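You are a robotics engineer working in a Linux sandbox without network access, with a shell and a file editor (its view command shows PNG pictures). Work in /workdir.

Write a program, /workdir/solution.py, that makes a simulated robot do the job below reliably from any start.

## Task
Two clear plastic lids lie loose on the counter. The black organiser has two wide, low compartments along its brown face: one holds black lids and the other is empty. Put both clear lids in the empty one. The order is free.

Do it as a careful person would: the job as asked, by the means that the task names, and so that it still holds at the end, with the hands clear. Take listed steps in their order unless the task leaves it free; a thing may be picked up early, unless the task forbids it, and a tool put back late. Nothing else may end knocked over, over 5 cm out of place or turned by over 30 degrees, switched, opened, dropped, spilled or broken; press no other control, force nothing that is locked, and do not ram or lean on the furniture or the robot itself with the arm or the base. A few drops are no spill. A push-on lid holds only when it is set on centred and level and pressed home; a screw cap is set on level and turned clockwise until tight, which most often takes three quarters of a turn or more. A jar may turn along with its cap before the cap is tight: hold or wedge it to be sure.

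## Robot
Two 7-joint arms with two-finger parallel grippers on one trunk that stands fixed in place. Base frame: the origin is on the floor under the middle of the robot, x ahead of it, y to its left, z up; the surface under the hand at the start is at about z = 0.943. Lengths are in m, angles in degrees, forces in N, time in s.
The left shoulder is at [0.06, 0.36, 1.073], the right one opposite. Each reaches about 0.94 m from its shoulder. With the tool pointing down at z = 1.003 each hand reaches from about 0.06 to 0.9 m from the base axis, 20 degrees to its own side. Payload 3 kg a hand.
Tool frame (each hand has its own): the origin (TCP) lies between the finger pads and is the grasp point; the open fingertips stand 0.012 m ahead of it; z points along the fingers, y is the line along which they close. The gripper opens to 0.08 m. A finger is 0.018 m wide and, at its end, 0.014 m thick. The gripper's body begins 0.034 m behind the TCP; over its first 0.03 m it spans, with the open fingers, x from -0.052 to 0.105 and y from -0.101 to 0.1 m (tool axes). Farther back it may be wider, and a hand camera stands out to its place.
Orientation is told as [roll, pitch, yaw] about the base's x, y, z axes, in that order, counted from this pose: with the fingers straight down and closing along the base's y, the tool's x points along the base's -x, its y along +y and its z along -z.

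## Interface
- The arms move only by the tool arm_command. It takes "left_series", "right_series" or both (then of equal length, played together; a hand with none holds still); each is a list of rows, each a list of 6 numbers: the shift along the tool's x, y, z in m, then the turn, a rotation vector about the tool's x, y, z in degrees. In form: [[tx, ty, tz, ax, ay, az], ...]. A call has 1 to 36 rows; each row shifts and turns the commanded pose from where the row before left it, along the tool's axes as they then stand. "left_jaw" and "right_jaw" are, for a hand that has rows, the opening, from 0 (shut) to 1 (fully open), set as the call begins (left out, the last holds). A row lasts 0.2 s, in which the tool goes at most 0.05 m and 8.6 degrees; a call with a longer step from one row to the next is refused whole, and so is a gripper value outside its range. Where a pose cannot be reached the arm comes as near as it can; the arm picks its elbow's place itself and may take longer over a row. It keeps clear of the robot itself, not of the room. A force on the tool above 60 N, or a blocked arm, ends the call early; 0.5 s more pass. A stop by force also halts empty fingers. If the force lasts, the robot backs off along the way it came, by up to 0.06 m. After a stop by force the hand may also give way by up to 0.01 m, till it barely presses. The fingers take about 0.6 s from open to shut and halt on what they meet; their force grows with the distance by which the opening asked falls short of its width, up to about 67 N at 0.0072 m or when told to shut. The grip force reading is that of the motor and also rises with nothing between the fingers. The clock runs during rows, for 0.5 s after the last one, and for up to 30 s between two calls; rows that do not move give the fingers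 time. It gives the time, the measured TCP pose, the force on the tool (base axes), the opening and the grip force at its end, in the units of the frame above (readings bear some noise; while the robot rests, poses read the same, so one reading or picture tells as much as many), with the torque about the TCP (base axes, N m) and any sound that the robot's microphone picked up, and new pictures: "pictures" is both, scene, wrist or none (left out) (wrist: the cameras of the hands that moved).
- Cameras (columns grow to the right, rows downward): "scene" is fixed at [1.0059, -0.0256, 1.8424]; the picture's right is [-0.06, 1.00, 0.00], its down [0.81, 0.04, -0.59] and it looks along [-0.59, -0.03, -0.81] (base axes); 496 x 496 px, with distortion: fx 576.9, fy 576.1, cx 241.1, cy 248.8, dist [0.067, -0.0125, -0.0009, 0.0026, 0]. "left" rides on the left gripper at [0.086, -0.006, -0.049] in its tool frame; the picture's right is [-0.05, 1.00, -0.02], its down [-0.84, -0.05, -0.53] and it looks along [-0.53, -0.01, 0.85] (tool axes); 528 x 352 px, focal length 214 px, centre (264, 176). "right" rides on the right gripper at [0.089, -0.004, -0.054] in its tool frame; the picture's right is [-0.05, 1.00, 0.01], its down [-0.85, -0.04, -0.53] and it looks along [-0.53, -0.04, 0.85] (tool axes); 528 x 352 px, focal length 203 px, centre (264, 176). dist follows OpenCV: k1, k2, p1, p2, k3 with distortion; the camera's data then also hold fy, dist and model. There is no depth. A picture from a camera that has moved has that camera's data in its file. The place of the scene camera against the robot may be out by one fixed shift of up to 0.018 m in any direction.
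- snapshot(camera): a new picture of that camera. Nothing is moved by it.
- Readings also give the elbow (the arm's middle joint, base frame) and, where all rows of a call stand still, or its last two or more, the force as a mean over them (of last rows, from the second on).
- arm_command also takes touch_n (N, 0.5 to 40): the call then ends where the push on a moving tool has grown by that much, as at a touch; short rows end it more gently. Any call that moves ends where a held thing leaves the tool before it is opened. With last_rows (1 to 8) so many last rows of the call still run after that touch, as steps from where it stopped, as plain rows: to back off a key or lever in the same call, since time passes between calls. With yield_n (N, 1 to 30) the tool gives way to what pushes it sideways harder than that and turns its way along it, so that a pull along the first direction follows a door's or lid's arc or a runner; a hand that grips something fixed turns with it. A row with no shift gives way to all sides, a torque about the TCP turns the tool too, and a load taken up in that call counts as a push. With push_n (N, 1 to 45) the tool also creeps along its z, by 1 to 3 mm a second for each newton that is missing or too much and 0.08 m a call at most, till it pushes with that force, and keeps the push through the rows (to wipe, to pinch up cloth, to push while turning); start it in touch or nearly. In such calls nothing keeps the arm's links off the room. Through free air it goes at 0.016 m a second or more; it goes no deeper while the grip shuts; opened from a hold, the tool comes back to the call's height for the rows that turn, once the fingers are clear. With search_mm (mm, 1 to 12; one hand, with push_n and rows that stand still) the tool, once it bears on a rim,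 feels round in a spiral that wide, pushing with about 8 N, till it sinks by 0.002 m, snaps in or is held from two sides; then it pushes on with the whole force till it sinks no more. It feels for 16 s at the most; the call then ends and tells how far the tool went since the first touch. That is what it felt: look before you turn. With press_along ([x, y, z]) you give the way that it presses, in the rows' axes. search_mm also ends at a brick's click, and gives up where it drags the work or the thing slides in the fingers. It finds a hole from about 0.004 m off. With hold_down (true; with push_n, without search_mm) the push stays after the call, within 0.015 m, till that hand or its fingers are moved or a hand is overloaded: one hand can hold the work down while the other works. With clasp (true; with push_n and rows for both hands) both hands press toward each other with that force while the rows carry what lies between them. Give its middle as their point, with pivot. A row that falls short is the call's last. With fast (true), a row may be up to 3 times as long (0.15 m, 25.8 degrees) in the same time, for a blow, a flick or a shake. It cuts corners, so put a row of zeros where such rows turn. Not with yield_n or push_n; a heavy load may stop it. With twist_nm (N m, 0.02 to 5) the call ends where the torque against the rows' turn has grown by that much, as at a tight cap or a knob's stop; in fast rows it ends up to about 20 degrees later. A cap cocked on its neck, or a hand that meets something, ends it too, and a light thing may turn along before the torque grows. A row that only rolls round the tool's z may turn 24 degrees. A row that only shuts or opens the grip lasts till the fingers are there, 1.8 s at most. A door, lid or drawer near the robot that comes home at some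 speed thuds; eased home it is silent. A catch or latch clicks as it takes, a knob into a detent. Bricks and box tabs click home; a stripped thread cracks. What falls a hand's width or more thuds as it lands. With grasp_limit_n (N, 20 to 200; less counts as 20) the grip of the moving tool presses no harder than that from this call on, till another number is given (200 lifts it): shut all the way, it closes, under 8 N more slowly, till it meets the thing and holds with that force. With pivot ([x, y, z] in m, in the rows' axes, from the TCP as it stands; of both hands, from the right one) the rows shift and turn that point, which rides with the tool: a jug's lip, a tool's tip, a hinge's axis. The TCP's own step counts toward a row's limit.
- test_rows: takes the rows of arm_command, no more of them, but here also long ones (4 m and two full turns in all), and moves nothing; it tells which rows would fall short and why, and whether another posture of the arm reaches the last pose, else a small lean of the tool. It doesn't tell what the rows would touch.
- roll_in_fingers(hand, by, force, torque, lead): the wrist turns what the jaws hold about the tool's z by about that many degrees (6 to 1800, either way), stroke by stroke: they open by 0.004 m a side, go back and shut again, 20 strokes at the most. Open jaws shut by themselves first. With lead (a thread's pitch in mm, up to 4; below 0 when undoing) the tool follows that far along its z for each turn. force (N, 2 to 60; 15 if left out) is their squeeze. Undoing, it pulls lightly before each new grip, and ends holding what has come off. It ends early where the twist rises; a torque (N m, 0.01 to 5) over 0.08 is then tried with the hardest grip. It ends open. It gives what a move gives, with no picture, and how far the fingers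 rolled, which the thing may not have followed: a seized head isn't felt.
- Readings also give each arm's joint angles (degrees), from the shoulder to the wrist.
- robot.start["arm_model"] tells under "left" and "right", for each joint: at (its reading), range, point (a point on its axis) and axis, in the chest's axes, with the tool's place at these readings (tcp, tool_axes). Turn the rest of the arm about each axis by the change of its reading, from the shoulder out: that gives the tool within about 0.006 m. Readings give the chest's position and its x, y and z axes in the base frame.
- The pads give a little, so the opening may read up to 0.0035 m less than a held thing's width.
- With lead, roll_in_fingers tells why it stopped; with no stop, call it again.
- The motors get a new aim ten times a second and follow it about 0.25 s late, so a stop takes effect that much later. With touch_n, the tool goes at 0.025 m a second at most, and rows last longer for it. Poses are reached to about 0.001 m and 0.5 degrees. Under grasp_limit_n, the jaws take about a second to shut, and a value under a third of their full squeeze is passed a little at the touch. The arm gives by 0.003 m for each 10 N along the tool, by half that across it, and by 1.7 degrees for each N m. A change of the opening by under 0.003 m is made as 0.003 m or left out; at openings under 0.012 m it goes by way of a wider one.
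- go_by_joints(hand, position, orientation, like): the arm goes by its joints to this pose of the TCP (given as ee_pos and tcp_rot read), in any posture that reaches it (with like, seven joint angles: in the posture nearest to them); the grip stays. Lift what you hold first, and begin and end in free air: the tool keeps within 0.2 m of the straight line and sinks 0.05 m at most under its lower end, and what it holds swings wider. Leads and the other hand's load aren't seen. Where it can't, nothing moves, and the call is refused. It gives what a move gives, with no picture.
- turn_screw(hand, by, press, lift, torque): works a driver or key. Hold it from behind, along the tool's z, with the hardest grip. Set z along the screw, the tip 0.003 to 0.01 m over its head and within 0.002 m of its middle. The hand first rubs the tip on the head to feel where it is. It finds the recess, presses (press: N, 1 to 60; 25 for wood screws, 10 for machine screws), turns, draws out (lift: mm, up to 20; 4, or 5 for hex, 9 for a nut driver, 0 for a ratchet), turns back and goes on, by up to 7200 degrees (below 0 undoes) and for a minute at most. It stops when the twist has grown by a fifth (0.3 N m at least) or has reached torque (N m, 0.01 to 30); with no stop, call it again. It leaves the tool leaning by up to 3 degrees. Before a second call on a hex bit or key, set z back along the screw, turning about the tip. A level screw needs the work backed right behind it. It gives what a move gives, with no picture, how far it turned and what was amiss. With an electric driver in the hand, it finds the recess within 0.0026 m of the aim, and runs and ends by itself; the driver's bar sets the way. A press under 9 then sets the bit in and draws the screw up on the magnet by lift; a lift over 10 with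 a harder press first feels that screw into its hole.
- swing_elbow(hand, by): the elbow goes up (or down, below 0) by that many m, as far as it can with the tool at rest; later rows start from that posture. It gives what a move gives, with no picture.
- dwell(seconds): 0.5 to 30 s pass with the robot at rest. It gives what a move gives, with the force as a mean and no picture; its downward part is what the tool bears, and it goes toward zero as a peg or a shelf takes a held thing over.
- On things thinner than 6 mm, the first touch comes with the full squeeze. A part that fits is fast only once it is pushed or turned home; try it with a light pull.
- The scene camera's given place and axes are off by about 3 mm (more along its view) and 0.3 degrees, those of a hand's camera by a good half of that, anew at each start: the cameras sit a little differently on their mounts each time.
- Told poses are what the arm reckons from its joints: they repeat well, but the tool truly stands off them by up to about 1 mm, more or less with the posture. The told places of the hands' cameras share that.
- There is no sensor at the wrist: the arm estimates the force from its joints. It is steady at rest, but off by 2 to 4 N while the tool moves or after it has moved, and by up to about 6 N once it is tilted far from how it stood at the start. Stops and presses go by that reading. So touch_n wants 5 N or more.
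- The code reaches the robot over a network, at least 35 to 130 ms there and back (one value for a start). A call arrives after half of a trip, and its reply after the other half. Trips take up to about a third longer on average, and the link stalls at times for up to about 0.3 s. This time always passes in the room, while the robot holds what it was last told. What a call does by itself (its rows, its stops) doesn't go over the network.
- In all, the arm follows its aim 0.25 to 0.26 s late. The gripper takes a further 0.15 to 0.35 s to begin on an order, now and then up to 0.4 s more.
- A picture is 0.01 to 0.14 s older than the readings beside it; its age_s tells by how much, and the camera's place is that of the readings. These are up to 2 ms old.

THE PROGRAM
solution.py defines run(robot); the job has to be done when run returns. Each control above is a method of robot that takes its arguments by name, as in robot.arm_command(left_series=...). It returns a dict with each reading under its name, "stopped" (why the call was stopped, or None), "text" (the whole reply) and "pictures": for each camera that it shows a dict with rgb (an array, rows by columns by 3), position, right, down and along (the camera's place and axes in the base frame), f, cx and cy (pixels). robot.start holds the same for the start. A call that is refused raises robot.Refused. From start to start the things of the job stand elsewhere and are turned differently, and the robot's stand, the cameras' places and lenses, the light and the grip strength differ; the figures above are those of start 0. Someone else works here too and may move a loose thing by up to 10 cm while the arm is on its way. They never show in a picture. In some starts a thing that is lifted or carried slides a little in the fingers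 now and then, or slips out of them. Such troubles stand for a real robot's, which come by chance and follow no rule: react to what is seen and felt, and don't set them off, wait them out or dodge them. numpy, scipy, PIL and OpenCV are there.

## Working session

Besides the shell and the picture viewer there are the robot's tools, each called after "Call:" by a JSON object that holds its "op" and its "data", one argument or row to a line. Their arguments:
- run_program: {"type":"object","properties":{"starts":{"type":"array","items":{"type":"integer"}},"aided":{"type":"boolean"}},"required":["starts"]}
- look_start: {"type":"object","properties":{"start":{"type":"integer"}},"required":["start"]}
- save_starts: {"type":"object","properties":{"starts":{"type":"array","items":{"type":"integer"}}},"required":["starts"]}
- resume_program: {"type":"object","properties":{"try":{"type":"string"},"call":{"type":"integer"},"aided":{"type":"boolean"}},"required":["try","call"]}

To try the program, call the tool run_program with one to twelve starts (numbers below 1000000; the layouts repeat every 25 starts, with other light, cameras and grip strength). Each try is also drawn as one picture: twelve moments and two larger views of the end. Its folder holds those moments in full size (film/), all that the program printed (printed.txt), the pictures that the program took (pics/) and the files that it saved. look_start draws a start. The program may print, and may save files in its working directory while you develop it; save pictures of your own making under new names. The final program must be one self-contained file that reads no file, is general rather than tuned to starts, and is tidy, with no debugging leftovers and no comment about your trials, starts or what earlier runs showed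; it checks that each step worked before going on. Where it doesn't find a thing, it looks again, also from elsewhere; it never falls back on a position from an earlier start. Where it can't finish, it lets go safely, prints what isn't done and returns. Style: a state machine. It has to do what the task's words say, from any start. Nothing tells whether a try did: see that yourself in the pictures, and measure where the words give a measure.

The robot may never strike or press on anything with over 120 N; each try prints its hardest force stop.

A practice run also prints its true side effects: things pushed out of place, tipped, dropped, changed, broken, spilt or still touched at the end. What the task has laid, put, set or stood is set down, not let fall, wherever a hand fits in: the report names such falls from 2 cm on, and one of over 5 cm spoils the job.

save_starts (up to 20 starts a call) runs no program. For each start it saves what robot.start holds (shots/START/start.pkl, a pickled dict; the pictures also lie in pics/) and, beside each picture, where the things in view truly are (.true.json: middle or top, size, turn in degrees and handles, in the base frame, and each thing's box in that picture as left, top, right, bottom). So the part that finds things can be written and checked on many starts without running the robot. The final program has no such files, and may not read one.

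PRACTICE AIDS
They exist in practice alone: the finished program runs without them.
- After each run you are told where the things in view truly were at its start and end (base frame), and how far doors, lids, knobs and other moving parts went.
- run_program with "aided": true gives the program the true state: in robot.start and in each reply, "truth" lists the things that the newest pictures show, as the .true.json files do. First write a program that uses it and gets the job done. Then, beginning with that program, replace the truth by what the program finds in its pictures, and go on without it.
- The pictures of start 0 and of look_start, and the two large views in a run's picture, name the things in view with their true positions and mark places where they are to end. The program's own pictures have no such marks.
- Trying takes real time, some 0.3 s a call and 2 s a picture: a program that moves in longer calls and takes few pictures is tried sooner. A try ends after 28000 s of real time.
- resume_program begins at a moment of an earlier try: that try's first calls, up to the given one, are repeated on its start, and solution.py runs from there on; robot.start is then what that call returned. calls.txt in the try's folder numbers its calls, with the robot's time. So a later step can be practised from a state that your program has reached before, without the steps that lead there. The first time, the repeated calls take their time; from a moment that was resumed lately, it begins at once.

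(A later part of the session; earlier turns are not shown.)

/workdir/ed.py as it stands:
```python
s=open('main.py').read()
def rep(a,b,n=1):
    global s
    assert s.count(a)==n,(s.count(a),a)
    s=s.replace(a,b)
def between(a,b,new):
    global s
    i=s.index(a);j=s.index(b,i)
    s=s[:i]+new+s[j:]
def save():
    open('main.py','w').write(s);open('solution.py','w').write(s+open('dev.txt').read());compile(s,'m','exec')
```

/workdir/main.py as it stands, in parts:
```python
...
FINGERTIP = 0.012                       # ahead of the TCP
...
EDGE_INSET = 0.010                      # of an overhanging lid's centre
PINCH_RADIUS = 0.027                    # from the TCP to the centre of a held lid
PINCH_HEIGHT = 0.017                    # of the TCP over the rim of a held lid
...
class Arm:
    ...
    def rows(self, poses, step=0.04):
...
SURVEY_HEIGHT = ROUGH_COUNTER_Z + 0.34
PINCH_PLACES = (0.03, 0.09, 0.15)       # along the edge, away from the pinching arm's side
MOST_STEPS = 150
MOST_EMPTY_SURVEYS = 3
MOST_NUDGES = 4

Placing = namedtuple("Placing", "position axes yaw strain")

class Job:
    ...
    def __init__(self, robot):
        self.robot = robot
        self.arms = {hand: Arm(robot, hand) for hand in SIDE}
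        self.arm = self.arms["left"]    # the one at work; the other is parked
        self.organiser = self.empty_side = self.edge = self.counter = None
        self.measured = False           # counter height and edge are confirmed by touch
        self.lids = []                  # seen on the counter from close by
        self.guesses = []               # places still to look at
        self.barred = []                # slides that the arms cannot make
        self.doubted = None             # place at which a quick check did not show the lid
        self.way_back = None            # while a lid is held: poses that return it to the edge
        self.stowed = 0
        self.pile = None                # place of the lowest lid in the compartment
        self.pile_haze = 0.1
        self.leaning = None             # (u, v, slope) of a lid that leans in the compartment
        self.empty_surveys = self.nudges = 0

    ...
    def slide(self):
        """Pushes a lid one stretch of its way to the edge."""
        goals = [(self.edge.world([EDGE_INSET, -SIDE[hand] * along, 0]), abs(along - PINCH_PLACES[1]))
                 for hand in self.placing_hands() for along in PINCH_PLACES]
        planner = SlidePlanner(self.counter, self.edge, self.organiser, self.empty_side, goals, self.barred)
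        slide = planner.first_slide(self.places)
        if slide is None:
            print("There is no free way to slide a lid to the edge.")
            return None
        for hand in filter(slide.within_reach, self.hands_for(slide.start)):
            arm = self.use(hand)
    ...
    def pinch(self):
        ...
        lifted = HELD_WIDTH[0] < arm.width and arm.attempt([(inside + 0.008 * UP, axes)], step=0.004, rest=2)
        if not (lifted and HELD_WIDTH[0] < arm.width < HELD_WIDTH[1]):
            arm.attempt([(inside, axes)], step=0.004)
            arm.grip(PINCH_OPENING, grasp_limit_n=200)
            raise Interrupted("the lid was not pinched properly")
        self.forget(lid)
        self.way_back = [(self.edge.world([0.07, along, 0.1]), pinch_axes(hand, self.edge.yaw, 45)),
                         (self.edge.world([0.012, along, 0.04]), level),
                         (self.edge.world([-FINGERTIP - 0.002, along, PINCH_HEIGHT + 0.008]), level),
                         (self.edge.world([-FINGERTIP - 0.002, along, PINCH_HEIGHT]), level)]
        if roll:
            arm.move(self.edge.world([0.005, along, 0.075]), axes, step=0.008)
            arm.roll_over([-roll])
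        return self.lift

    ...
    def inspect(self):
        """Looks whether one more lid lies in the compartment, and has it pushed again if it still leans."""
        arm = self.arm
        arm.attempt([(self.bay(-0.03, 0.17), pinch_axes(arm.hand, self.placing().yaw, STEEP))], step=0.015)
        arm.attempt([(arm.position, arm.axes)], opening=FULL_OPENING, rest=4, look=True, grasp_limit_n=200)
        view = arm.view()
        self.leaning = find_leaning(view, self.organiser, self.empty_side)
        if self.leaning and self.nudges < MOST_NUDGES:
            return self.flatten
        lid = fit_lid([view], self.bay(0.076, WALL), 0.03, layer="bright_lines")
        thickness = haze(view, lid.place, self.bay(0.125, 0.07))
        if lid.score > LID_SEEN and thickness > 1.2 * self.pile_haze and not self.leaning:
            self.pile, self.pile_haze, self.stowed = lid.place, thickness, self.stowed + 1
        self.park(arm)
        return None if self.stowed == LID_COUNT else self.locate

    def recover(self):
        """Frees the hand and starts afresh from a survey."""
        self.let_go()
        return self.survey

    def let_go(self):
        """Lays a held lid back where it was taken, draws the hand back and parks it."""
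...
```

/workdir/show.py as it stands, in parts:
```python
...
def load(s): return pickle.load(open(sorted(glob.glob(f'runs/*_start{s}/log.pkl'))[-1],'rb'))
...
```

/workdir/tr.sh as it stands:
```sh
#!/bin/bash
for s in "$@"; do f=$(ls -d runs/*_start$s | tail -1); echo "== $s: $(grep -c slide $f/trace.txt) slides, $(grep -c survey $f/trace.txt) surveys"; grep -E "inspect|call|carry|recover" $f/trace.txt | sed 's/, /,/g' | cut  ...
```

```bash
cd /workdir && grep -v "call .*stops so far[^(]*$" runs/024_start206/trace.txt | grep -vE "stopped in row . \(left hand\)', 'the force" | cut -c1-230 | tail -32; python3 -c "
from PIL import Image
im=Image.open('runs/024_start206/film.png');im.convert('RGB').save('v/a.jpg')"
```

```text
260 pinch l 0.0042   fit 0.77[-2 -2]
268 carry l 0.0042 [] 
269 recover l   
275 survey l  [[0.56, 0.14], [0.35, -0.09]]  fit 0.52[1 7] fit 0.33[ 1 -1] fit 0.07[-3  8] fit 0.04[4 7]
278 locate l  [([0.2386, 0.1322], '', 0.6, 9.0)] 
279 locate l  [([0.0135, -0.0908], '', 0.79, 9.0)] 
280 pinch l 0.0036   fit 0.76[-3 -2]
288 carry l 0.0036 [] 
289 recover l   
295 survey l  [[0.56, 0.14], [0.35, -0.09]]  fit 0.53[1 7] fit 0.35[1 2] fit 0.06[0 8] fit 0.04UP[-10  -7]
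298 locate l  [([0.2389, 0.1324], '', 0.73, 9.0)] 
299 locate l  [([0.0134, -0.0908], '', 0.72, 9.0)] 
300 pinch l 0.0041   fit 0.78[-2 -2]
308 carry l 0.0038 [] 
309 recover l   
315 survey l  [[0.56, 0.14], [0.35, -0.09]]  fit 0.50[1 7] fit 0.33[1 2] fit 0.07[-9  3] fit 0.05[ 5 12]
318 locate l  [([0.2391, 0.1321], '', 0.76, 9.0)] 
319 locate l  [([0.0133, -0.0916], '', 0.67, 9.0)] 
320 pinch l 0.0043   fit 0.78[-2 -2]
328 carry l 0.0041 [] 
329 recover l   
335 survey l  [[0.56, 0.14], [0.35, -0.09]]  fit 0.51[1 7] fit 0.34[1 1] fit 0.06[-8  3] fit 0.05[ 11 -12]
338 locate l  [([0.2392, 0.1326], '', 0.78, 9.0)] 
339 locate l  [([0.0136, -0.0913], '', 0.74, 9.0)] 
340 pinch l 0.0041   fit 0.78[-2 -2]
348 carry l 0.0041 [] 
349 recover l   
355 survey l  [[0.57, 0.14]]  fit 0.48[-2  6] fit 0.07UP[8 3] fit 0.04[ 6 -8]
358 locate l  [([0.2391, 0.1323], '', 0.74, 9.0)] 
359 slide l    34 0.095 fit 0.54[0 1] fit 0.36[-1  1]
365 locate l  [([0.1581, 0.0852], '', 0.73, 9.0)] 
366 slide l    41 0.188 fit 0.53[0 1] fit 0.37[-1  1]
```

View /workdir/v/a.jpg

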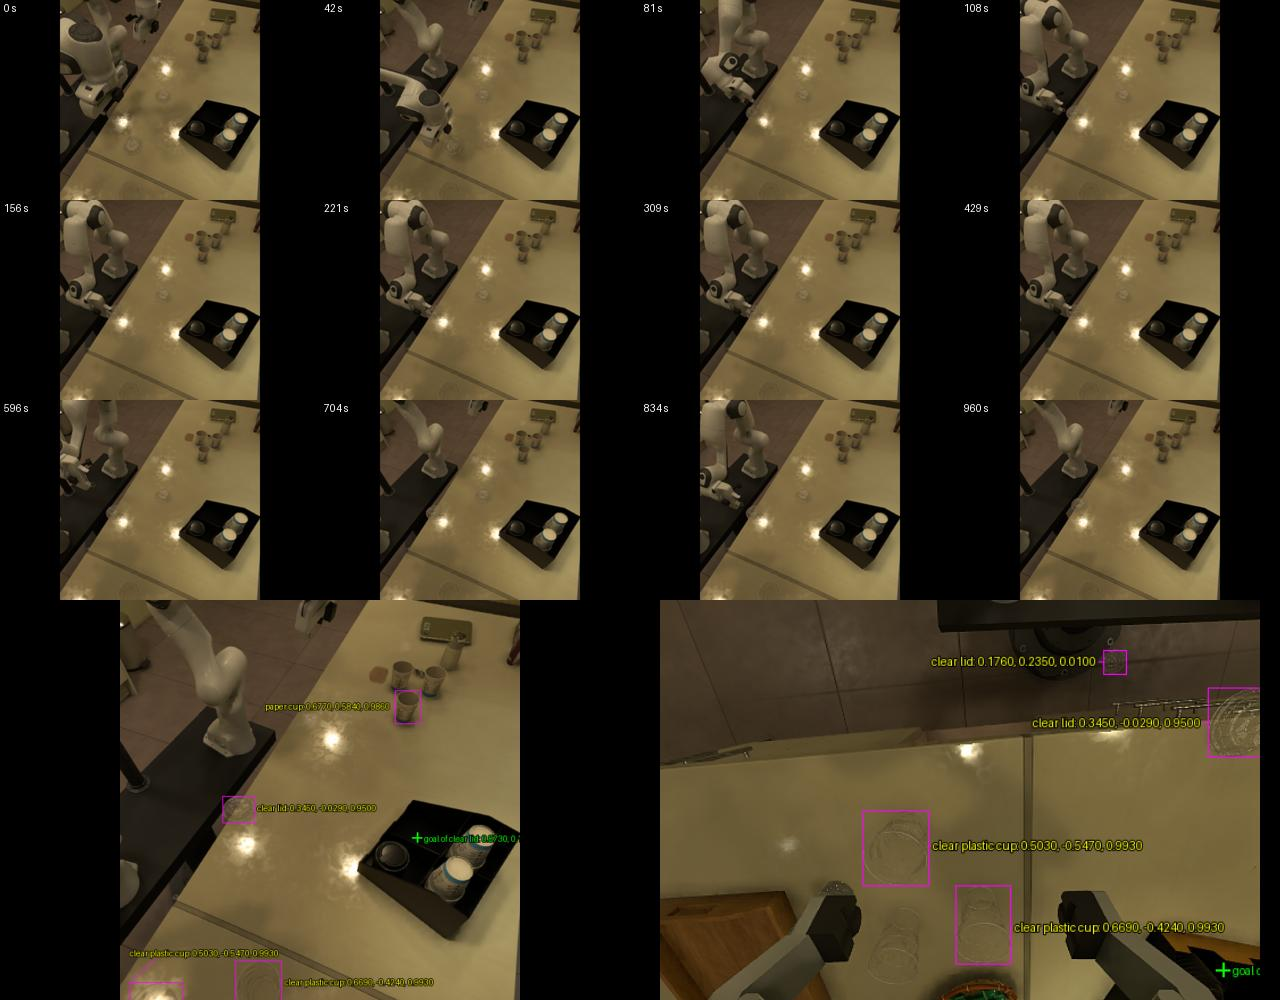

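```bash
cd /workdir && python3 - <<'EOF'
import pickle,numpy as np
log=pickle.load(open('runs/024_start206/log.pkl','rb'))
for t,r in log:
    if 326<=r['call']<=335 or 346<=r['call']<=357:
        print(r['call'],t,np.round(r['left_ee_pos'],3),r['left_grip_width'],r['left_ft_force'],[ (k,r[k]) for k in r if 'sound' in k or 'heard' in k])
EOF
grep -h "call" runs/024_*/trace.txt | grep -v "force on the tool\|out of reach" | sed "s/.*hardest at [0-9]* N')//" | sort | uniq -c | sort -rn | head
```

```text
326 pinch [ 0.325 -0.092  0.958] 0.0519 [1.6, 1.9, 2.4] []
327 pinch [ 0.325 -0.092  0.958] 0.0045 [1.6, 1.8, 2.8] []
328 pinch [ 0.325 -0.092  0.966] 0.0043 [1.2, 1.6, 1.3] []
329 carry [ 0.391 -0.041  0.986] 0.0041 [-5.4, 0.9, 2.6] []
330 recover [ 0.325 -0.092  0.965] 0.0036 [2.2, 1.6, -0.1] []
331 recover [ 0.326 -0.092  0.958] 0.0036 [0.7, 1.6, 1.8] []
332 recover [ 0.326 -0.092  0.958] 0.0521 [1.0, 1.8, 0.1] []
333 recover [ 0.271 -0.095  0.957] 0.0521 [0.1, 0.5, -0.9] []
334 recover [ 0.271 -0.095  1.211] 0.0799 [0.1, 1.4, 0.0] []
335 recover [0.369 0.45  1.283] 0.0799 [-1.2, 2.7, -1.3] []
346 pinch [ 0.325 -0.092  0.957] 0.0519 [-1.3, 0.0, 1.2] []
347 pinch [ 0.325 -0.092  0.958] 0.0041 [-1.7, 0.0, 2.0] []
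348 pinch [ 0.325 -0.092  0.966] 0.0041 [-1.5, 2.1, 0.7] []
349 carry [ 0.39  -0.04   0.986] 0.0041 [-2.4, 1.2, 0.8] []
350 recover [ 0.328 -0.093  0.963] 0.0036 [-0.1, 2.6, -0.9] []
351 recover [ 0.327 -0.092  0.958] 0.0036 [-0.3, 2.0, 3.7] []
352 recover [ 0.327 -0.093  0.976] 0.0419 [-0.2, 1.4, 0.4] []
353 recover [ 0.272 -0.097  0.974] 0.0419 [0.5, 0.7, 1.2] []
354 recover [ 0.272 -0.096  1.212] 0.0798 [0.8, 2.2, 0.5] []
355 recover [0.37  0.45  1.284] 0.0798 [-1.1, 1.3, 0.2] [('heard', 'thud')]
356 survey [0.549 0.199 1.282] 0.0798 [-0.3, 2.2, 0.3] [('heard', 'thud, thud')]
357 survey [0.36  0.16  1.282] 0.0798 [-0.3, 3.4, 0.7] []
   2561 ]
```

```bash
cd /workdir && cat > e.py <<'EOF'
from ed import *
rep("PINCH_PLACES = (0.03, 0.09, 0.15) ","PINCH_PLACES = (0.03, 0.06, 0.09) ")
rep("abs(along - PINCH_PLACES[1])","PINCH_PLACES[-1] - along")
rep("[-FINGERTIP - 0.002, along, PINCH_HEIGHT","[EDGE_INSET - PINCH_RADIUS, along, PINCH_HEIGHT",2)
rep("MOST_NUDGES = 4\n","MOST_NUDGES = 4\nMOST_SETBACKS = 4                       # for each lid\n")
rep("self.empty_surveys = self.nudges = 0","self.empty_surveys = self.nudges = self.setbacks = 0")
rep("""        self.let_go()
        return self.survey
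""","""        self.setbacks += 1
        if self.setbacks > MOST_SETBACKS:
            return None
        self.let_go()
        return self.survey
""")
rep("""self.pile, self.pile_haze, self.stowed = lid.place, thickness, self.stowed + 1
""","""self.pile, self.pile_haze = lid.place, thickness
            self.stowed, self.setbacks = self.stowed + 1, 0
""")
save()
EOF
python3 e.py; rm -rf runs/024_*/log.pkl; grep -n "return self.carry\|return self.lift" main.py
```

```text
1033:        return self.lift
1041:        return self.carry
1052:        return self.carry if displaced else self.stand
1067:            return self.carry
```

Call:
{"op": "run_program", "data": {
  "starts": [206,200,219,218],
  "aided": true
}}

```text
start 206: the program ran to its end; ended at 241 s after 92 calls; force stops 0; side effects: none; picture: runs/026_start206/film.png
truly, at the start (base frame, m): clear lid middle [0.552, -0.22, 0.95], turned 52.0 degrees; organiser front left bay top [0.873, 0.114, 0.944], turned -105.0 degrees; clear lid middle [0.562, 0.146, 0.95], turned 83.0 degrees; clear plastic cup middle [0.669, -0.424, 0.993], turned -105.0 degrees
truly, at the end (base frame, m): clear lid middle [0.889, 0.108, 0.954], turned 46.0 degrees; organiser front left bay top [0.873, 0.114, 0.944], turned -105.0 degrees; clear lid middle [0.852, 0.12, 0.965], turned 64.0 degrees; clear plastic cup middle [0.503, -0.547, 0.993], turned 17.0 degrees; clear plastic cup middle [0.669, -0.424, 0.993], turned -105.0 degrees; paper cup middle [0.677, 0.584, 0.986], turned -76.0 degrees
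truly, parts that move: top counter chest drawer slides from 0 (shut) to 475 (open) mm: 0 at the start, 0 to 0 on the way, 0 at the end; second counter chest drawer slides from 0 (shut) to 475 (open) mm: 0 at the start, 0 to 0 on the way, 0 at the end
Done: both clear lids lie in the compartment that was empty.

start 200: the program ran to its end; ended at 294 s after 113 calls; force stops 0; side effects: none; picture: runs/026_start200/film.png
truly, at the start (base frame, m): clear lid middle [0.563, -0.234, 0.952], turned -61.0 degrees; organiser front left bay top [0.733, -0.016, 0.947], turned -99.0 degrees; clear lid middle [0.571, 0.155, 0.952], turned 103.0 degrees
truly, at the end (base frame, m): clear lid middle [0.718, -0.007, 0.964], turned -59.0 degrees; organiser front left bay top [0.733, -0.016, 0.947], turned -99.0 degrees; clear lid middle [0.724, -0.009, 0.956], turned 97.0 degrees; clear plastic cup middle [0.502, -0.564, 0.995], turned -129.0 degrees; clear plastic cup middle [0.392, -0.66, 0.995], turned -14.0 degrees; clear plastic cup middle [0.56, -0.728, 0.995], turned -89.0 degrees
truly, parts that move: top counter chest drawer slides from 0 (shut) to 475 (open) mm: 0 at the start, 0 to 0 on the way, 0 at the end; second counter chest drawer slides from 0 (shut) to 475 (open) mm: 0 at the start, 0 to 0 on the way, 0 at the end
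Done: both clear lids lie in the compartment that was empty.

start 219: the program ran to its end; ended at 251 s after 89 calls; force stops 0; side effects: none; picture: runs/026_start219/film.png
truly, at the start (base frame, m): clear lid middle [0.585, 0.003, 0.958], turned 63.0 degrees; organiser front left bay top [0.809, 0.213, 0.953], turned -105.0 degrees; clear lid middle [0.558, 0.292, 0.958], turned -46.0 degrees
truly, at the end (base frame, m): clear lid middle [0.823, 0.205, 0.962], turned 58.0 degrees; organiser front left bay top [0.809, 0.213, 0.953], turned -105.0 degrees; clear lid middle [0.795, 0.217, 0.973], turned -74.0 degrees; clear plastic cup middle [0.482, -0.609, 1.002], turned 6.0 degrees; paper cup middle [0.557, 0.588, 0.995], turned -97.0 degrees; clear plastic cup middle [0.631, -0.475, 1.002], turned -125.0 degrees; clear plastic cup middle [0.602, -0.587, 1.002], turned -107.0 degrees; lid middle [0.628, -0.743, 1.159], turned -88.0 degrees
truly, parts that move: top counter chest drawer slides from 0 (shut) to 475 (open) mm: 0 at the start, 0 to 0 on the way, 0 at the end; second counter chest drawer slides from 0 (shut) to 475 (open) mm: 0 at the start, 0 to 0 on the way, 0 at the end
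Done: both clear lids lie in the compartment that was empty.

start 218: the program ran to its end; ended at 286 s after 110 calls; force stops 0; side effects: none; picture: runs/026_start218/film.png
truly, at the start (base frame, m): clear lid middle [0.629, -0.226, 0.954], turned -59.0 degrees; organiser front left bay top [0.94, -0.054, 0.948], turned -110.0 degrees; clear lid middle [0.778, -0.036, 0.954], turned 53.0 degrees
truly, at the end (base frame, m): clear lid middle [0.923, -0.046, 0.958], turned -76.0 degrees; organiser front left bay top [0.94, -0.054, 0.948], turned -110.0 degrees; clear lid middle [0.929, -0.046, 0.965], turned 37.0 degrees; clear plastic cup middle [0.6, -0.589, 0.997], turned -75.0 degrees; clear plastic cup middle [0.472, -0.718, 0.997], turned 2.0 degrees
truly, parts that move: top counter chest drawer slides from 0 (shut) to 475 (open) mm: 0 at the start, 0 to 0 on the way, 0 at the end; second counter chest drawer slides from 0 (shut) to 475 (open) mm: 0 at the start, 0 to 0 on the way, 0 at the end
Done: both clear lids lie in the compartment that was empty.
```

```bash
cd /workdir; bash tr.sh 206 200 219 218
```

```text
== 206: 4 slides, 1 surveys
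44 carry l 0.0041 [([-0.001,-0.008,0.026],62)] 
52 inspect l  [([0.054,0.068,0.013],0),([-0.236,0.018,0.009],0)]  fit 0.80[-22   6] haze 0.3499999940395355
80 carry l 0.0041 [([0.0,-0.007,0.027],62)] 
88 inspect l  [([0.09,0.065,0.013],0),([0.051,0.067,0.024],14)]  fit 0.70[13 -7] haze 0.8299999833106995
== 200: 7 slides, 1 surveys
50 carry r 0.0038 [([-0.0,0.007,0.026],62)] 
58 inspect r  [([-0.058,-0.179,0.009],0),([0.054,0.07,0.013],0)]  fit 0.75[-22   7] haze 0.3529999852180481
100 carry l 0.0038 [([0.002,-0.008,0.027],62)] 
109 inspect l  [([0.058,0.073,0.021],8),([0.064,0.072,0.013],0)]  fit 0.42[-11   4] haze 0.7710000276565552
== 219: 4 slides, 1 surveys
40 carry l 0.0042 [([-0.0,-0.008,0.024],62)] 
48 inspect l  [([0.056,0.067,0.012],0),([-0.191,0.079,0.008],0)]  fit 0.79[-21   5] haze 0.4000000059604645
76 carry l 0.0039 [([-0.0,-0.007,0.025],62)] 
85 inspect l  [([0.088,0.062,0.012],0),([0.058,0.066,0.023],14)]  fit 0.55[ 8 -9] haze 0.7160000205039978
== 218: 6 slides, 1 surveys
42 carry r 0.0052 [([-0.001,0.009,0.026],66)] 
50 inspect r  [([0.053,0.068,0.014],0),([-0.086,0.025,0.01],0)]  fit 0.81[-23   8] haze 0.47200000286102295
96 carry r 0.005 [([0.0,0.009,0.025],65)] 
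   call 103 [('right hand out of reach,approached as far as the arm can','row 25 (row 25: the arm is stretched; short by 0.005 m and 0.0 degrees)')]
   call 104 [('right hand out of reach,approached as far as the arm can','row 15 (row 15: the arm is stretched; short by 0.004 m and 0.0 degrees)')]
106 inspect r  [([0.053,0.067,0.014],0),([0.059,0.069,0.021],7)]  fit 0.64[-22   8] haze 0.7009999752044678
```

Call:
{"op": "run_program", "data": {
  "starts": [208,209,224,211,127,128,210,214,217,222,223,205],
  "aided": true
}}

```text
start 208: the program ran to its end; ended at 253 s after 96 calls; force stops 0; side effects: none; picture: runs/027_start208/film.png
truly, at the start (base frame, m): clear lid middle [0.559, -0.036, 0.943], turned -68.0 degrees; organiser front left bay top [0.821, 0.2, 0.938], turned -90.0 degrees; clear lid middle [0.647, 0.149, 0.943], turned -40.0 degrees; paper cup middle [0.573, 0.546, 0.98], turned -123.0 degrees
truly, at the end (base frame, m): clear lid middle [0.809, 0.2, 0.947], turned -73.0 degrees; organiser front left bay top [0.821, 0.2, 0.938], turned -90.0 degrees; clear lid middle [0.809, 0.2, 0.953], turned -51.0 degrees; paper cup middle [0.573, 0.546, 0.98], turned -123.0 degrees; clear plastic cup middle [0.507, -0.666, 0.987], turned -55.0 degrees; clear plastic cup middle [0.676, -0.498, 0.987], turned -85.0 degrees
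truly, parts that move: top counter chest drawer slides from 0 (shut) to 475 (open) mm: 0 at the start, 0 to 0 on the way, 0 at the end; second counter chest drawer slides from 0 (shut) to 475 (open) mm: 0 at the start, 0 to 0 on the way, 0 at the end
Done: both clear lids lie in the compartment that was empty.

start 209: the program ran to its end; ended at 236 s after 88 calls; force stops 0; side effects: none; picture: runs/027_start209/film.png
truly, at the start (base frame, m): clear lid middle [0.621, 0.143, 0.941], turned 1.0 degrees; organiser front left bay top [0.855, 0.127, 0.936], turned -108.0 degrees; clear lid middle [0.623, 0.261, 0.941], turned -162.0 degrees
truly, at the end (base frame, m): clear lid middle [0.866, 0.119, 0.945], turned -12.0 degrees; organiser front left bay top [0.855, 0.127, 0.936], turned -108.0 degrees; clear lid middle [0.841, 0.137, 0.956], turned -172.0 degrees; clear plastic cup middle [0.478, -0.54, 0.984], turned -57.0 degrees; clear plastic cup middle [0.578, -0.486, 0.984], turned -64.0 degrees; clear plastic cup middle [0.655, -0.573, 0.984], turned -40.0 degrees; paper cup middle [0.571, 0.7, 0.978], turned -54.0 degrees; paper cup middle [0.671, 0.574, 0.978], turned -108.0 degrees
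truly, parts that move: second counter chest drawer slides from 0 (shut) to 475 (open) mm: 0 at the start, 0 to 0 on the way, 0 at the end; top counter chest drawer slides from 0 (shut) to 475 (open) mm: 0 at the start, 0 to 0 on the way, 0 at the end
Done: both clear lids lie in the compartment that was empty.

start 224: the program ran to its end; ended at 259 s after 95 calls; force stops 0; side effects: none; picture: runs/027_start224/film.png
truly, at the start (base frame, m): clear lid middle [0.763, 0.194, 0.951], turned 124.0 degrees; organiser front left bay top [0.935, 0.151, 0.945], turned -99.0 degrees; clear lid middle [0.663, 0.339, 0.951], turned 86.0 degrees
truly, at the end (base frame, m): clear lid middle [0.915, 0.158, 0.966], turned 115.0 degrees; organiser front left bay top [0.935, 0.151, 0.945], turned -99.0 degrees; clear lid middle [0.952, 0.152, 0.955], turned 67.0 degrees; clear plastic cup middle [0.549, -0.489, 0.994], turned -25.0 degrees; clear plastic cup middle [0.663, -0.448, 0.994], turned -35.0 degrees
truly, parts that move: top counter chest drawer slides from 0 (shut) to 475 (open) mm: 0 at the start, 0 to 0 on the way, 0 at the end; second counter chest drawer slides from 0 (shut) to 475 (open) mm: 0 at the start, 0 to 0 on the way, 0 at the end
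Done: both clear lids lie in the compartment that was empty.

start 211: the program ran to its end; ended at 259 s after 99 calls; force stops 0; side effects: none; picture: runs/027_start211/film.png
truly, at the start (base frame, m): clear lid middle [0.568, 0.02, 0.944], turned -82.0 degrees; organiser front left bay top [0.908, 0.043, 0.939], turned -115.0 degrees; clear lid middle [0.767, 0.191, 0.944], turned -58.0 degrees
truly, at the end (base frame, m): clear lid middle [0.911, 0.044, 0.948], turned -95.0 degrees; organiser front left bay top [0.908, 0.043, 0.939], turned -115.0 degrees; clear lid middle [0.889, 0.052, 0.959], turned -71.0 degrees; clear plastic cup middle [0.522, -0.582, 0.988], turned -152.0 degrees; clear plastic cup middle [0.449, -0.696, 0.988], turned -33.0 degrees
truly, parts that move: top counter chest drawer slides from 0 (shut) to 475 (open) mm: 0 at the start, 0 to 0 on the way, 0 at the end; second counter chest drawer slides from 0 (shut) to 475 (open) mm: 0 at the start, 0 to 0 on the way, 0 at the end
Done: both clear lids lie in the compartment that was empty.

start 127: the program ran to its end; ended at 252 s after 100 calls; force stops 0; side effects: none; picture: runs/027_start127/film.png
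truly, at the start (base frame, m): clear lid middle [0.558, -0.168, 0.951], turned -172.0 degrees; organiser front left bay top [0.762, 0.025, 0.945], turned -95.0 degrees; clear lid middle [0.557, 0.119, 0.951], turned 57.0 degrees; black lid middle [0.738, -0.117, 1.034], turned -117.0 degrees; black lid middle [0.738, -0.116, 1.026], turned 97.0 degrees; black lid middle [0.738, -0.116, 1.018], turned -4.0 degrees; black lid middle [0.738, -0.116, 1.01], turned 142.0 degrees; black lid middle [0.738, -0.116, 1.002], turned -27.0 degrees
truly, at the end (base frame, m): clear lid middle [0.742, 0.029, 0.966], turned -175.0 degrees; organiser front left bay top [0.762, 0.025, 0.945], turned -95.0 degrees; clear lid middle [0.782, 0.04, 0.955], turned 120.0 degrees; clear plastic cup middle [0.437, -0.644, 0.994], turned -39.0 degrees; clear plastic cup middle [0.565, -0.525, 0.994], turned -106.0 degrees; clear plastic cup middle [0.629, -0.643, 0.994], turned -74.0 degrees
truly, parts that move: top counter chest drawer slides from 0 (shut) to 475 (open) mm: 0 at the start, 0 to 0 on the way, 0 at the end; second counter chest drawer slides from 0 (shut) to 475 (open) mm: 0 at the start, 0 to 0 on the way, 0 at the end
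Done: both clear lids lie in the compartment that was empty.

start 128: the program ran to its end; ended at 251 s after 97 calls; force stops 0; side effects: none; picture: runs/027_start128/film.png
truly, at the start (base frame, m): clear lid middle [0.648, -0.084, 0.957], turned 88.0 degrees; organiser front left bay top [0.87, 0.189, 0.951], turned -81.0 degrees; clear lid middle [0.588, 0.107, 0.957], turned -29.0 degrees; paper cup middle [0.68, 0.568, 0.993], turned -142.0 degrees
truly, at the end (base frame, m): clear lid middle [0.858, 0.19, 0.961], turned 99.0 degrees; organiser front left bay top [0.87, 0.189, 0.951], turned -81.0 degrees; clear lid middle [0.857, 0.19, 0.966], turned -26.0 degrees; clear plastic cup middle [0.479, -0.617, 1.0], turned -63.0 degrees; clear plastic cup middle [0.586, -0.466, 1.0], turned -43.0 degrees; paper cup middle [0.68, 0.568, 0.993], turned -142.0 degrees
truly, parts that move: top counter chest drawer slides from 0 (shut) to 475 (open) mm: 0 at the start, 0 to 0 on the way, 0 at the end; second counter chest drawer slides from 0 (shut) to 475 (open) mm: 0 at the start, 0 to 0 on the way, 0 at the end
Done: both clear lids lie in the compartment that was empty.

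start 210: the program ran to its end; ended at 234 s after 91 calls; force stops 0; side effects: none; picture: runs/027_start210/film.png
truly, at the start (base frame, m): clear lid middle [0.568, -0.024, 0.947], turned 136.0 degrees; organiser front left bay top [0.733, 0.076, 0.941], turned -73.0 degrees; clear lid middle [0.46, 0.257, 0.947], turned 81.0 degrees; black lid middle [0.765, -0.065, 1.03], turned -95.0 degrees; black lid middle [0.765, -0.065, 1.022], turned 119.0 degrees; black lid middle [0.765, -0.064, 1.014], turned 18.0 degrees; black lid middle [0.765, -0.064, 1.006], turned 164.0 degrees; black lid middle [0.765, -0.064, 0.998], turned -5.0 degrees; black lid middle [0.765, -0.064, 0.99], turned 29.0 degrees; black lid middle [0.765, -0.064, 0.982], turned 107.0 degrees; black lid middle [0.765, -0.063, 0.974], turned -61.0 degrees; paper cup middle [0.896, -0.022, 1.109], turned 9.0 degrees; black lid middle [0.764, -0.063, 0.966], turned -118.0 degrees; paper cup middle [0.896, -0.022, 1.099], turned -36.0 degrees; black lid middle [0.764, -0.063, 0.959], turned 6.0 degrees; black lid middle [0.764, -0.063, 0.951], turned -95.0 degrees
truly, at the end (base frame, m): clear lid middle [0.723, 0.076, 0.951], turned 142.0 degrees; organiser front left bay top [0.733, 0.076, 0.941], turned -73.0 degrees; clear lid middle [0.715, 0.075, 0.958], turned 91.0 degrees; clear plastic cup middle [0.474, -0.59, 0.99], turned -56.0 degrees; clear plastic cup middle [0.6, -0.423, 0.99], turned -90.0 degrees; clear plastic cup middle [0.649, -0.607, 0.99], turned -1.0 degrees
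truly, parts that move: second counter chest drawer slides from 0 (shut) to 475 (open) mm: 0 at the start, 0 to 0 on the way, 0 at the end; top counter chest drawer slides from 0 (shut) to 475 (open) mm: 0 at the start, 0 to 0 on the way, 0 at the end
Done: both clear lids lie in the compartment that was empty.

start 214: the program ran to its end; ended at 270 s after 103 calls; force stops 0; side effects: none; picture: runs/027_start214/film.png
truly, at the start (base frame, m): clear lid middle [0.624, -0.011, 0.952], turned -5.0 degrees; organiser front left bay top [0.834, -0.079, 0.947], turned -81.0 degrees; clear lid middle [0.694, 0.205, 0.952], turned -102.0 degrees
truly, at the end (base frame, m): clear lid middle [0.841, -0.077, 0.956], turned 2.0 degrees; organiser front left bay top [0.834, -0.079, 0.947], turned -81.0 degrees; clear lid middle [0.824, -0.076, 0.966], turned -90.0 degrees; clear plastic cup middle [0.582, -0.55, 0.995], turned -58.0 degrees; clear plastic cup middle [0.461, -0.675, 0.995], turned -64.0 degrees
truly, parts that move: top counter chest drawer slides from 0 (shut) to 475 (open) mm: 0 at the start, 0 to 0 on the way, 0 at the end; second counter chest drawer slides from 0 (shut) to 475 (open) mm: 0 at the start, 0 to 0 on the way, 0 at the end
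Done: both clear lids lie in the compartment that was empty.

start 217: the program ran to its end; ended at 282 s after 107 calls; force stops 0; side effects: none; picture: runs/027_start217/film.png
truly, at the start (base frame, m): clear lid middle [0.646, -0.269, 0.941], turned -46.0 degrees; organiser front left bay top [0.881, -0.02, 0.935], turned -72.0 degrees; clear lid middle [0.69, 0.159, 0.941], turned 134.0 degrees
truly, at the end (base frame, m): clear lid middle [0.861, -0.025, 0.956], turned -26.0 degrees; organiser front left bay top [0.881, -0.02, 0.935], turned -72.0 degrees; clear lid middle [0.904, -0.012, 0.945], turned 152.0 degrees; clear plastic cup middle [0.531, -0.633, 0.984], turned -37.0 degrees; clear plastic cup middle [0.662, -0.443, 0.984], turned -146.0 degrees
truly, parts that move: top counter chest drawer slides from 0 (shut) to 475 (open) mm: 0 at the start, 0 to 0 on the way, 0 at the end; second counter chest drawer slides from 0 (shut) to 475 (open) mm: 0 at the start, 0 to 0 on the way, 0 at the end
Done: both clear lids lie in the compartment that was empty.

start 222: the program ran to its end; ended at 252 s after 99 calls; force stops 0; side effects: none; picture: runs/027_start222/film.png
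truly, at the start (base frame, m): clear lid middle [0.521, -0.154, 0.949], turned 150.0 degrees; organiser front left bay top [0.776, 0.131, 0.944], turned -88.0 degrees; clear lid middle [0.489, 0.246, 0.949], turned -6.0 degrees; black lid middle [0.769, -0.013, 1.033], turned -111.0 degrees
truly, at the end (base frame, m): clear lid middle [0.765, 0.13, 0.953], turned 131.0 degrees; clear lid middle [0.76, 0.133, 0.961], turned -11.0 degrees; clear plastic cup middle [0.494, -0.565, 0.993], turned 35.0 degrees; clear plastic cup middle [0.632, -0.405, 0.993], turned -103.0 degrees; paper cup middle [0.601, 0.626, 0.986], turned -80.0 degrees
truly, parts that move: top counter chest drawer slides from 0 (shut) to 475 (open) mm: 0 at the start, 0 to 0 on the way, 0 at the end; second counter chest drawer slides from 0 (shut) to 475 (open) mm: 0 at the start, 0 to 0 on the way, 0 at the end
Done: both clear lids lie in the compartment that was empty.

start 223: the program ran to its end; ended at 257 s after 96 calls; force stops 0; side effects: none; picture: runs/027_start223/film.png
truly, at the start (base frame, m): clear lid middle [0.591, -0.273, 0.944], turned 43.0 degrees; organiser front left bay top [0.854, -0.076, 0.938], turned -108.0 degrees; clear lid middle [0.611, 0.088, 0.944], turned 154.0 degrees
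truly, at the end (base frame, m): clear lid middle [0.846, -0.069, 0.953], turned 39.0 degrees; organiser front left bay top [0.854, -0.076, 0.938], turned -108.0 degrees; clear lid middle [0.846, -0.069, 0.948], turned 127.0 degrees; clear plastic cup middle [0.41, -0.591, 0.987], turned -69.0 degrees; clear plastic cup middle [0.578, -0.577, 0.987], turned -104.0 degrees; clear plastic cup middle [0.531, -0.703, 0.987], turned -73.0 degrees; lid middle [0.6, -0.807, 1.144], turned -77.0 degrees
truly, parts that move: second counter chest drawer slides from 0 (shut) to 475 (open) mm: 0 at the start, 0 to 0 on the way, 0 at the end; top counter chest drawer slides from 0 (shut) to 475 (open) mm: 0 at the start, 0 to 0 on the way, 0 at the end
Done: both clear lids lie in the compartment that was empty.

start 205: the program ran to its end; ended at 231 s after 90 calls; force stops 0; side effects: none; picture: runs/027_start205/film.png
truly, at the start (base frame, m): clear lid middle [0.527, -0.186, 0.954], turned -31.0 degrees; organiser front left bay top [0.692, -0.029, 0.948], turned -92.0 degrees; clear lid middle [0.38, 0.078, 0.954], turned -90.0 degrees; black lid middle [0.674, -0.172, 1.037], turned -115.0 degrees; black lid middle [0.674, -0.172, 1.029], turned 99.0 degrees; black lid middle [0.674, -0.171, 1.021], turned -2.0 degrees; black lid middle [0.674, -0.171, 1.013], turned 144.0 degrees; black lid middle [0.674, -0.171, 1.005], turned -25.0 degrees; black lid middle [0.674, -0.171, 0.997], turned 9.0 degrees; black lid middle [0.674, -0.17, 0.989], turned 88.0 degrees; paper cup middle [0.811, -0.176, 1.115], turned -10.0 degrees; black lid middle [0.674, -0.17, 0.981], turned -81.0 degrees; black lid middle [0.674, -0.17, 0.973], turned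 -138.0 degrees; black lid middle [0.674, -0.17, 0.965], turned -14.0 degrees
truly, at the end (base frame, m): clear lid middle [0.675, -0.026, 0.965], turned -31.0 degrees; organiser front left bay top [0.692, -0.029, 0.948], turned -92.0 degrees; clear lid middle [0.678, -0.024, 0.958], turned -77.0 degrees; clear plastic cup middle [0.48, -0.634, 0.997], turned -71.0 degrees; clear plastic cup middle [0.583, -0.564, 0.997], turned -80.0 degrees
truly, parts that move: top counter chest drawer slides from 0 (shut) to 475 (open) mm: 0 at the start, 0 to 0 on the way, 0 at the end; second counter chest drawer slides from 0 (shut) to 475 (open) mm: 0 at the start, 0 to 0 on the way, 0 at the end
Done: both clear lids lie in the compartment that was empty.
```

```bash
cd /workdir; bash tr.sh 208 209 224 211 127 128 210 214 217 222 223 205 | sed -E 's/(haze [0-9.]{4})[0-9]*/\1/'; python3 -c "
from PIL import Image
im=Image.open('runs/027_start217/film.png');im.convert('RGB').save('v/a.jpg')"; python3 - <<'EOF'
import json,glob
for f in glob.glob('shots/*/pics/*scene*.true.json')[:1]:
    d=json.load(open(f))
    for t in (d if isinstance(d,list) else d.get('things',d)):
        if 'bay' in t['name'] or t['name']=='clear lid': print(t)
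EOF
```

```text
== 208: 5 slides, 1 surveys
40 carry l 0.0034 [([-0.001,-0.008,0.026],63)] 
48 inspect l  [([0.053,0.066,0.013],0),([-0.102,0.015,0.009],0)]  fit 0.78[-24   0] haze 0.43
83 carry l 0.0039 [([-0.0,-0.008,0.026],62)] 
92 inspect l  [([0.06,0.067,0.013],0),([0.06,0.067,0.019],0)]  fit 0.68[-16   0] haze 0.66
== 209: 4 slides, 1 surveys
40 carry l 0.0045 [([0.0,-0.007,0.026],62)] 
48 inspect l  [([0.06,0.059,0.013],0),([-0.189,0.121,0.009],0)]  fit 0.80[-18  -3] haze 0.36
76 carry l 0.0042 [([-0.001,-0.008,0.026],62)] 
84 inspect l  [([0.086,0.06,0.013],0),([0.056,0.07,0.024],14)]  fit 0.57[ 7 -9] haze 0.93
== 224: 5 slides, 1 surveys
40 carry l 0.004 [([0.0,-0.007,0.025],62)] 
48 inspect l  [([-0.103,0.083,0.009],0),([0.056,0.067,0.013],0)]  fit 0.78[-21   2] haze 0.46
83 carry l 0.004 [([0.002,-0.008,0.026],63)] 
91 inspect l  [([0.053,0.071,0.024],14),([0.09,0.07,0.013],0)]  fit 0.58[13 -1] haze 0.65
== 211: 6 slides, 1 surveys
40 carry l 0.0036 [([0.001,-0.01,0.026],63)] 
48 inspect l  [([0.062,0.067,0.012],0),([-0.116,0.14,0.008],0)]  fit 0.82[-15   4] haze 0.40
87 carry l 0.0042 [([0.0,-0.007,0.027],62)] 
95 inspect l  [([0.075,0.068,0.012],0),([0.052,0.066,0.023],13)]  fit 0.62[-2 -1] haze 0.68
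== 127: 5 slides, 1 surveys
50 carry r 0.0049 [([-0.0,0.007,0.026],64)] 
58 inspect r  [([-0.114,-0.147,0.009],0),([0.066,0.077,0.013],0)]  fit 0.83[-10  13] haze 0.34
88 carry l 0.0041 [([0.001,-0.007,0.026],62)] 
96 inspect l  [([0.054,0.068,0.024],14),([0.093,0.082,0.013],0)]  fit 0.57[17 11] haze 0.53
== 128: 5 slides, 1 surveys
44 carry l 0.0044 [([0.001,-0.007,0.026],62)] 
52 inspect l  [([0.054,0.068,0.013],0),([-0.219,0.028,0.009],0)]  fit 0.76[-22  -4] haze 0.35
85 carry l 0.0037 [([0.001,-0.008,0.025],62)] 
93 inspect l  [([0.061,0.069,0.013],0),([0.06,0.069,0.018],0)]  fit 0.59[-16  -2] haze 0.56
== 210: 4 slides, 1 surveys
40 carry l 0.0038 [([-0.001,-0.008,0.025],62)] 
48 inspect l  [([0.051,0.066,0.013],0),([-0.135,0.321,0.009],0)]  fit 0.79[-23  -8] haze 0.48
78 carry r 0.0038 [([0.0,0.009,0.026],62)] 
87 inspect r  [([0.061,0.066,0.013],0),([0.053,0.067,0.02],9)]  fit 0.49[-15  -6] haze 0.70
== 214: 5 slides, 1 surveys
52 carry l 0.0045 [([-0.0,-0.007,0.026],62)] 
60 inspect l  [([0.054,0.071,0.013],0),([-0.023,0.369,0.009],0)]  fit 0.76[-24  -2] haze 0.46
90 carry r 0.005 [([-0.0,0.008,0.025],63)] 
99 inspect r  [([0.078,0.063,0.013],0),([0.062,0.066,0.023],12)]  fit 0.56[ 2 -4] haze 0.78
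== 217: 6 slides, 1 surveys
50 carry r 0.0039 [([0.001,0.009,0.026],62)] 
58 inspect r  [([-0.227,-0.104,0.009],0),([0.058,0.064,0.013],0)]  fit 0.83[-18  -8] haze 0.45
95 carry l 0.0039 [([0.001,-0.007,0.026],63)] 
103 inspect l  [([0.053,0.068,0.024],13),([0.098,0.067,0.013],0)]  fit 0.70[19  5] haze 0.71
== 222: 4 slides, 1 surveys
48 carry l 0.0038 [([-0.0,-0.007,0.025],62)] 
56 inspect l  [([0.052,0.065,0.013],0),([-0.21,0.194,0.009],0)]  fit 0.76[-25  -4] haze 0.42
86 carry r 0.0035 [([0.001,0.008,0.026],62)] 
95 inspect r  [([0.062,0.063,0.013],0),([0.057,0.066,0.021],6)]  fit 0.51[-16  -3] haze 0.66
== 223: 4 slides, 1 surveys
46 carry r 0.0037 [([0.0,0.007,0.026],62)] 
54 inspect r  [([-0.116,-0.205,0.009],0),([0.058,0.066,0.013],0)]  fit 0.77[-18   7] haze 0.34
84 carry l 0.0037 [([0.001,-0.007,0.026],62)] 
92 inspect l  [([0.063,0.07,0.018],0),([0.063,0.07,0.013],0)]  fit 0.70[-12   7] haze 0.67
== 205: 4 slides, 1 surveys
34 carry r 0.0042 [([0.002,0.008,0.026],62)] 
42 inspect r  [([-0.08,-0.101,0.009],0),([0.061,0.069,0.013],0)]  fit 0.77[-17   5] haze 0.33
78 carry l 0.0045 [([-0.001,-0.008,0.026],62)] 
86 inspect l  [([0.056,0.068,0.02],3),([0.059,0.07,0.013],0)]  fit 0.51[-17   1] haze 0.57
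{'name': 'clear lid', 'centre': [0.648, -0.084, 0.957], 'size': [0.097, 0.097, 0.019], 'yaw': 88.0, 'tilt': 0, 'foot_top_z': [0.947, 0.966], 'box': [203, 400, 268, 456]}
{'name': 'organiser front left bay', 'top': [0.87, 0.189, 0.951], 'size': [0.12, 0.132], 'yaw': -81.0}
{'name': 'clear lid', 'centre': [0.588, 0.107, 0.957], 'size': [0.097, 0.097, 0.019], 'yaw': -29.0, 'tilt': 0, 'foot_top_z': [0.947, 0.966], 'box': [195, 317, 249, 356]}
```

View /workdir/v/a.jpg

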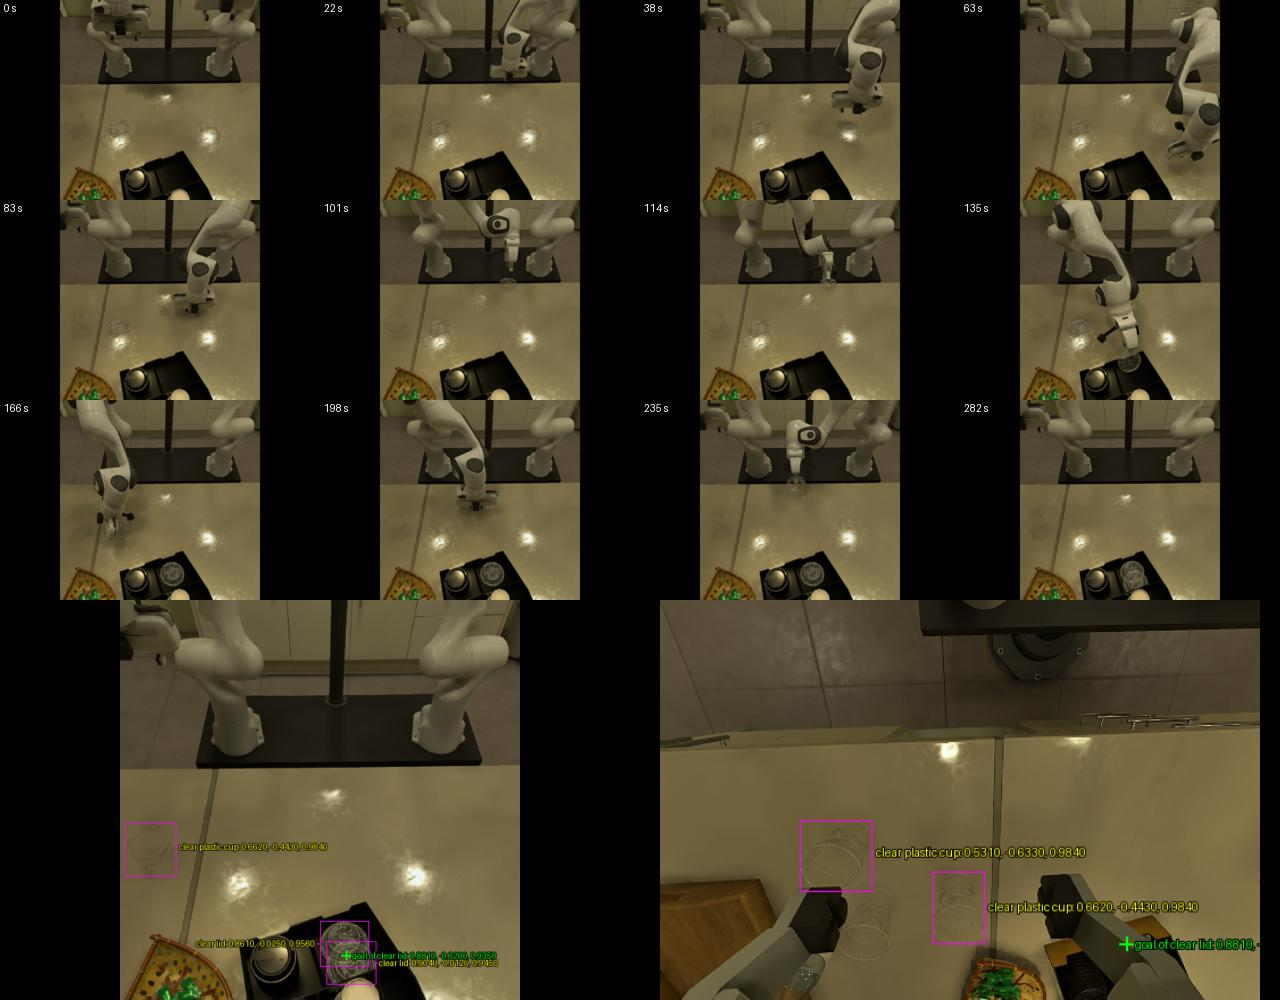

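```bash
cd /workdir && cat > drop.txt <<'EOF'

_run=run
def run(robot):
    k=int(abs(robot.start['left_ee_pos'][0])*1e4)%4
    name,frac=[('lift',.6),('carry',.15),('carry',.8),('stand',.6)][k];print('drop in',name,frac)
    st={'on':False,'done':False};f0=getattr(Job,name)
    def g(s):
        st['on']=not st['done'];return f0(s)
    g.__name__=name;setattr(Job,name,g)
    class R:
        start=robot.start;Refused=robot.Refused
        def __getattr__(s,n): return getattr(robot,n)
        def arm_command(s,**k):
            if st['on']:
                st.update(on=False,done=True);key=[a for a in k if 'series' in a][0];h=key[:-7];rows=k[key];i=int(len(rows)*frac)
                robot.arm_command(**{key:rows[:i]})
                robot.arm_command(**{key:[[0]*6]*6,h+'_jaw':.45})
                robot.arm_command(**{key:[[0]*6]*14,h+'_jaw':0})
                k[key]=rows[i:]
            return robot.arm_command(**k)
    try: _run(R())
    finally: setattr(Job,name,f0)
EOF
cat main.py dev.txt drop.txt > solution.py
```

```text
(no output)
```

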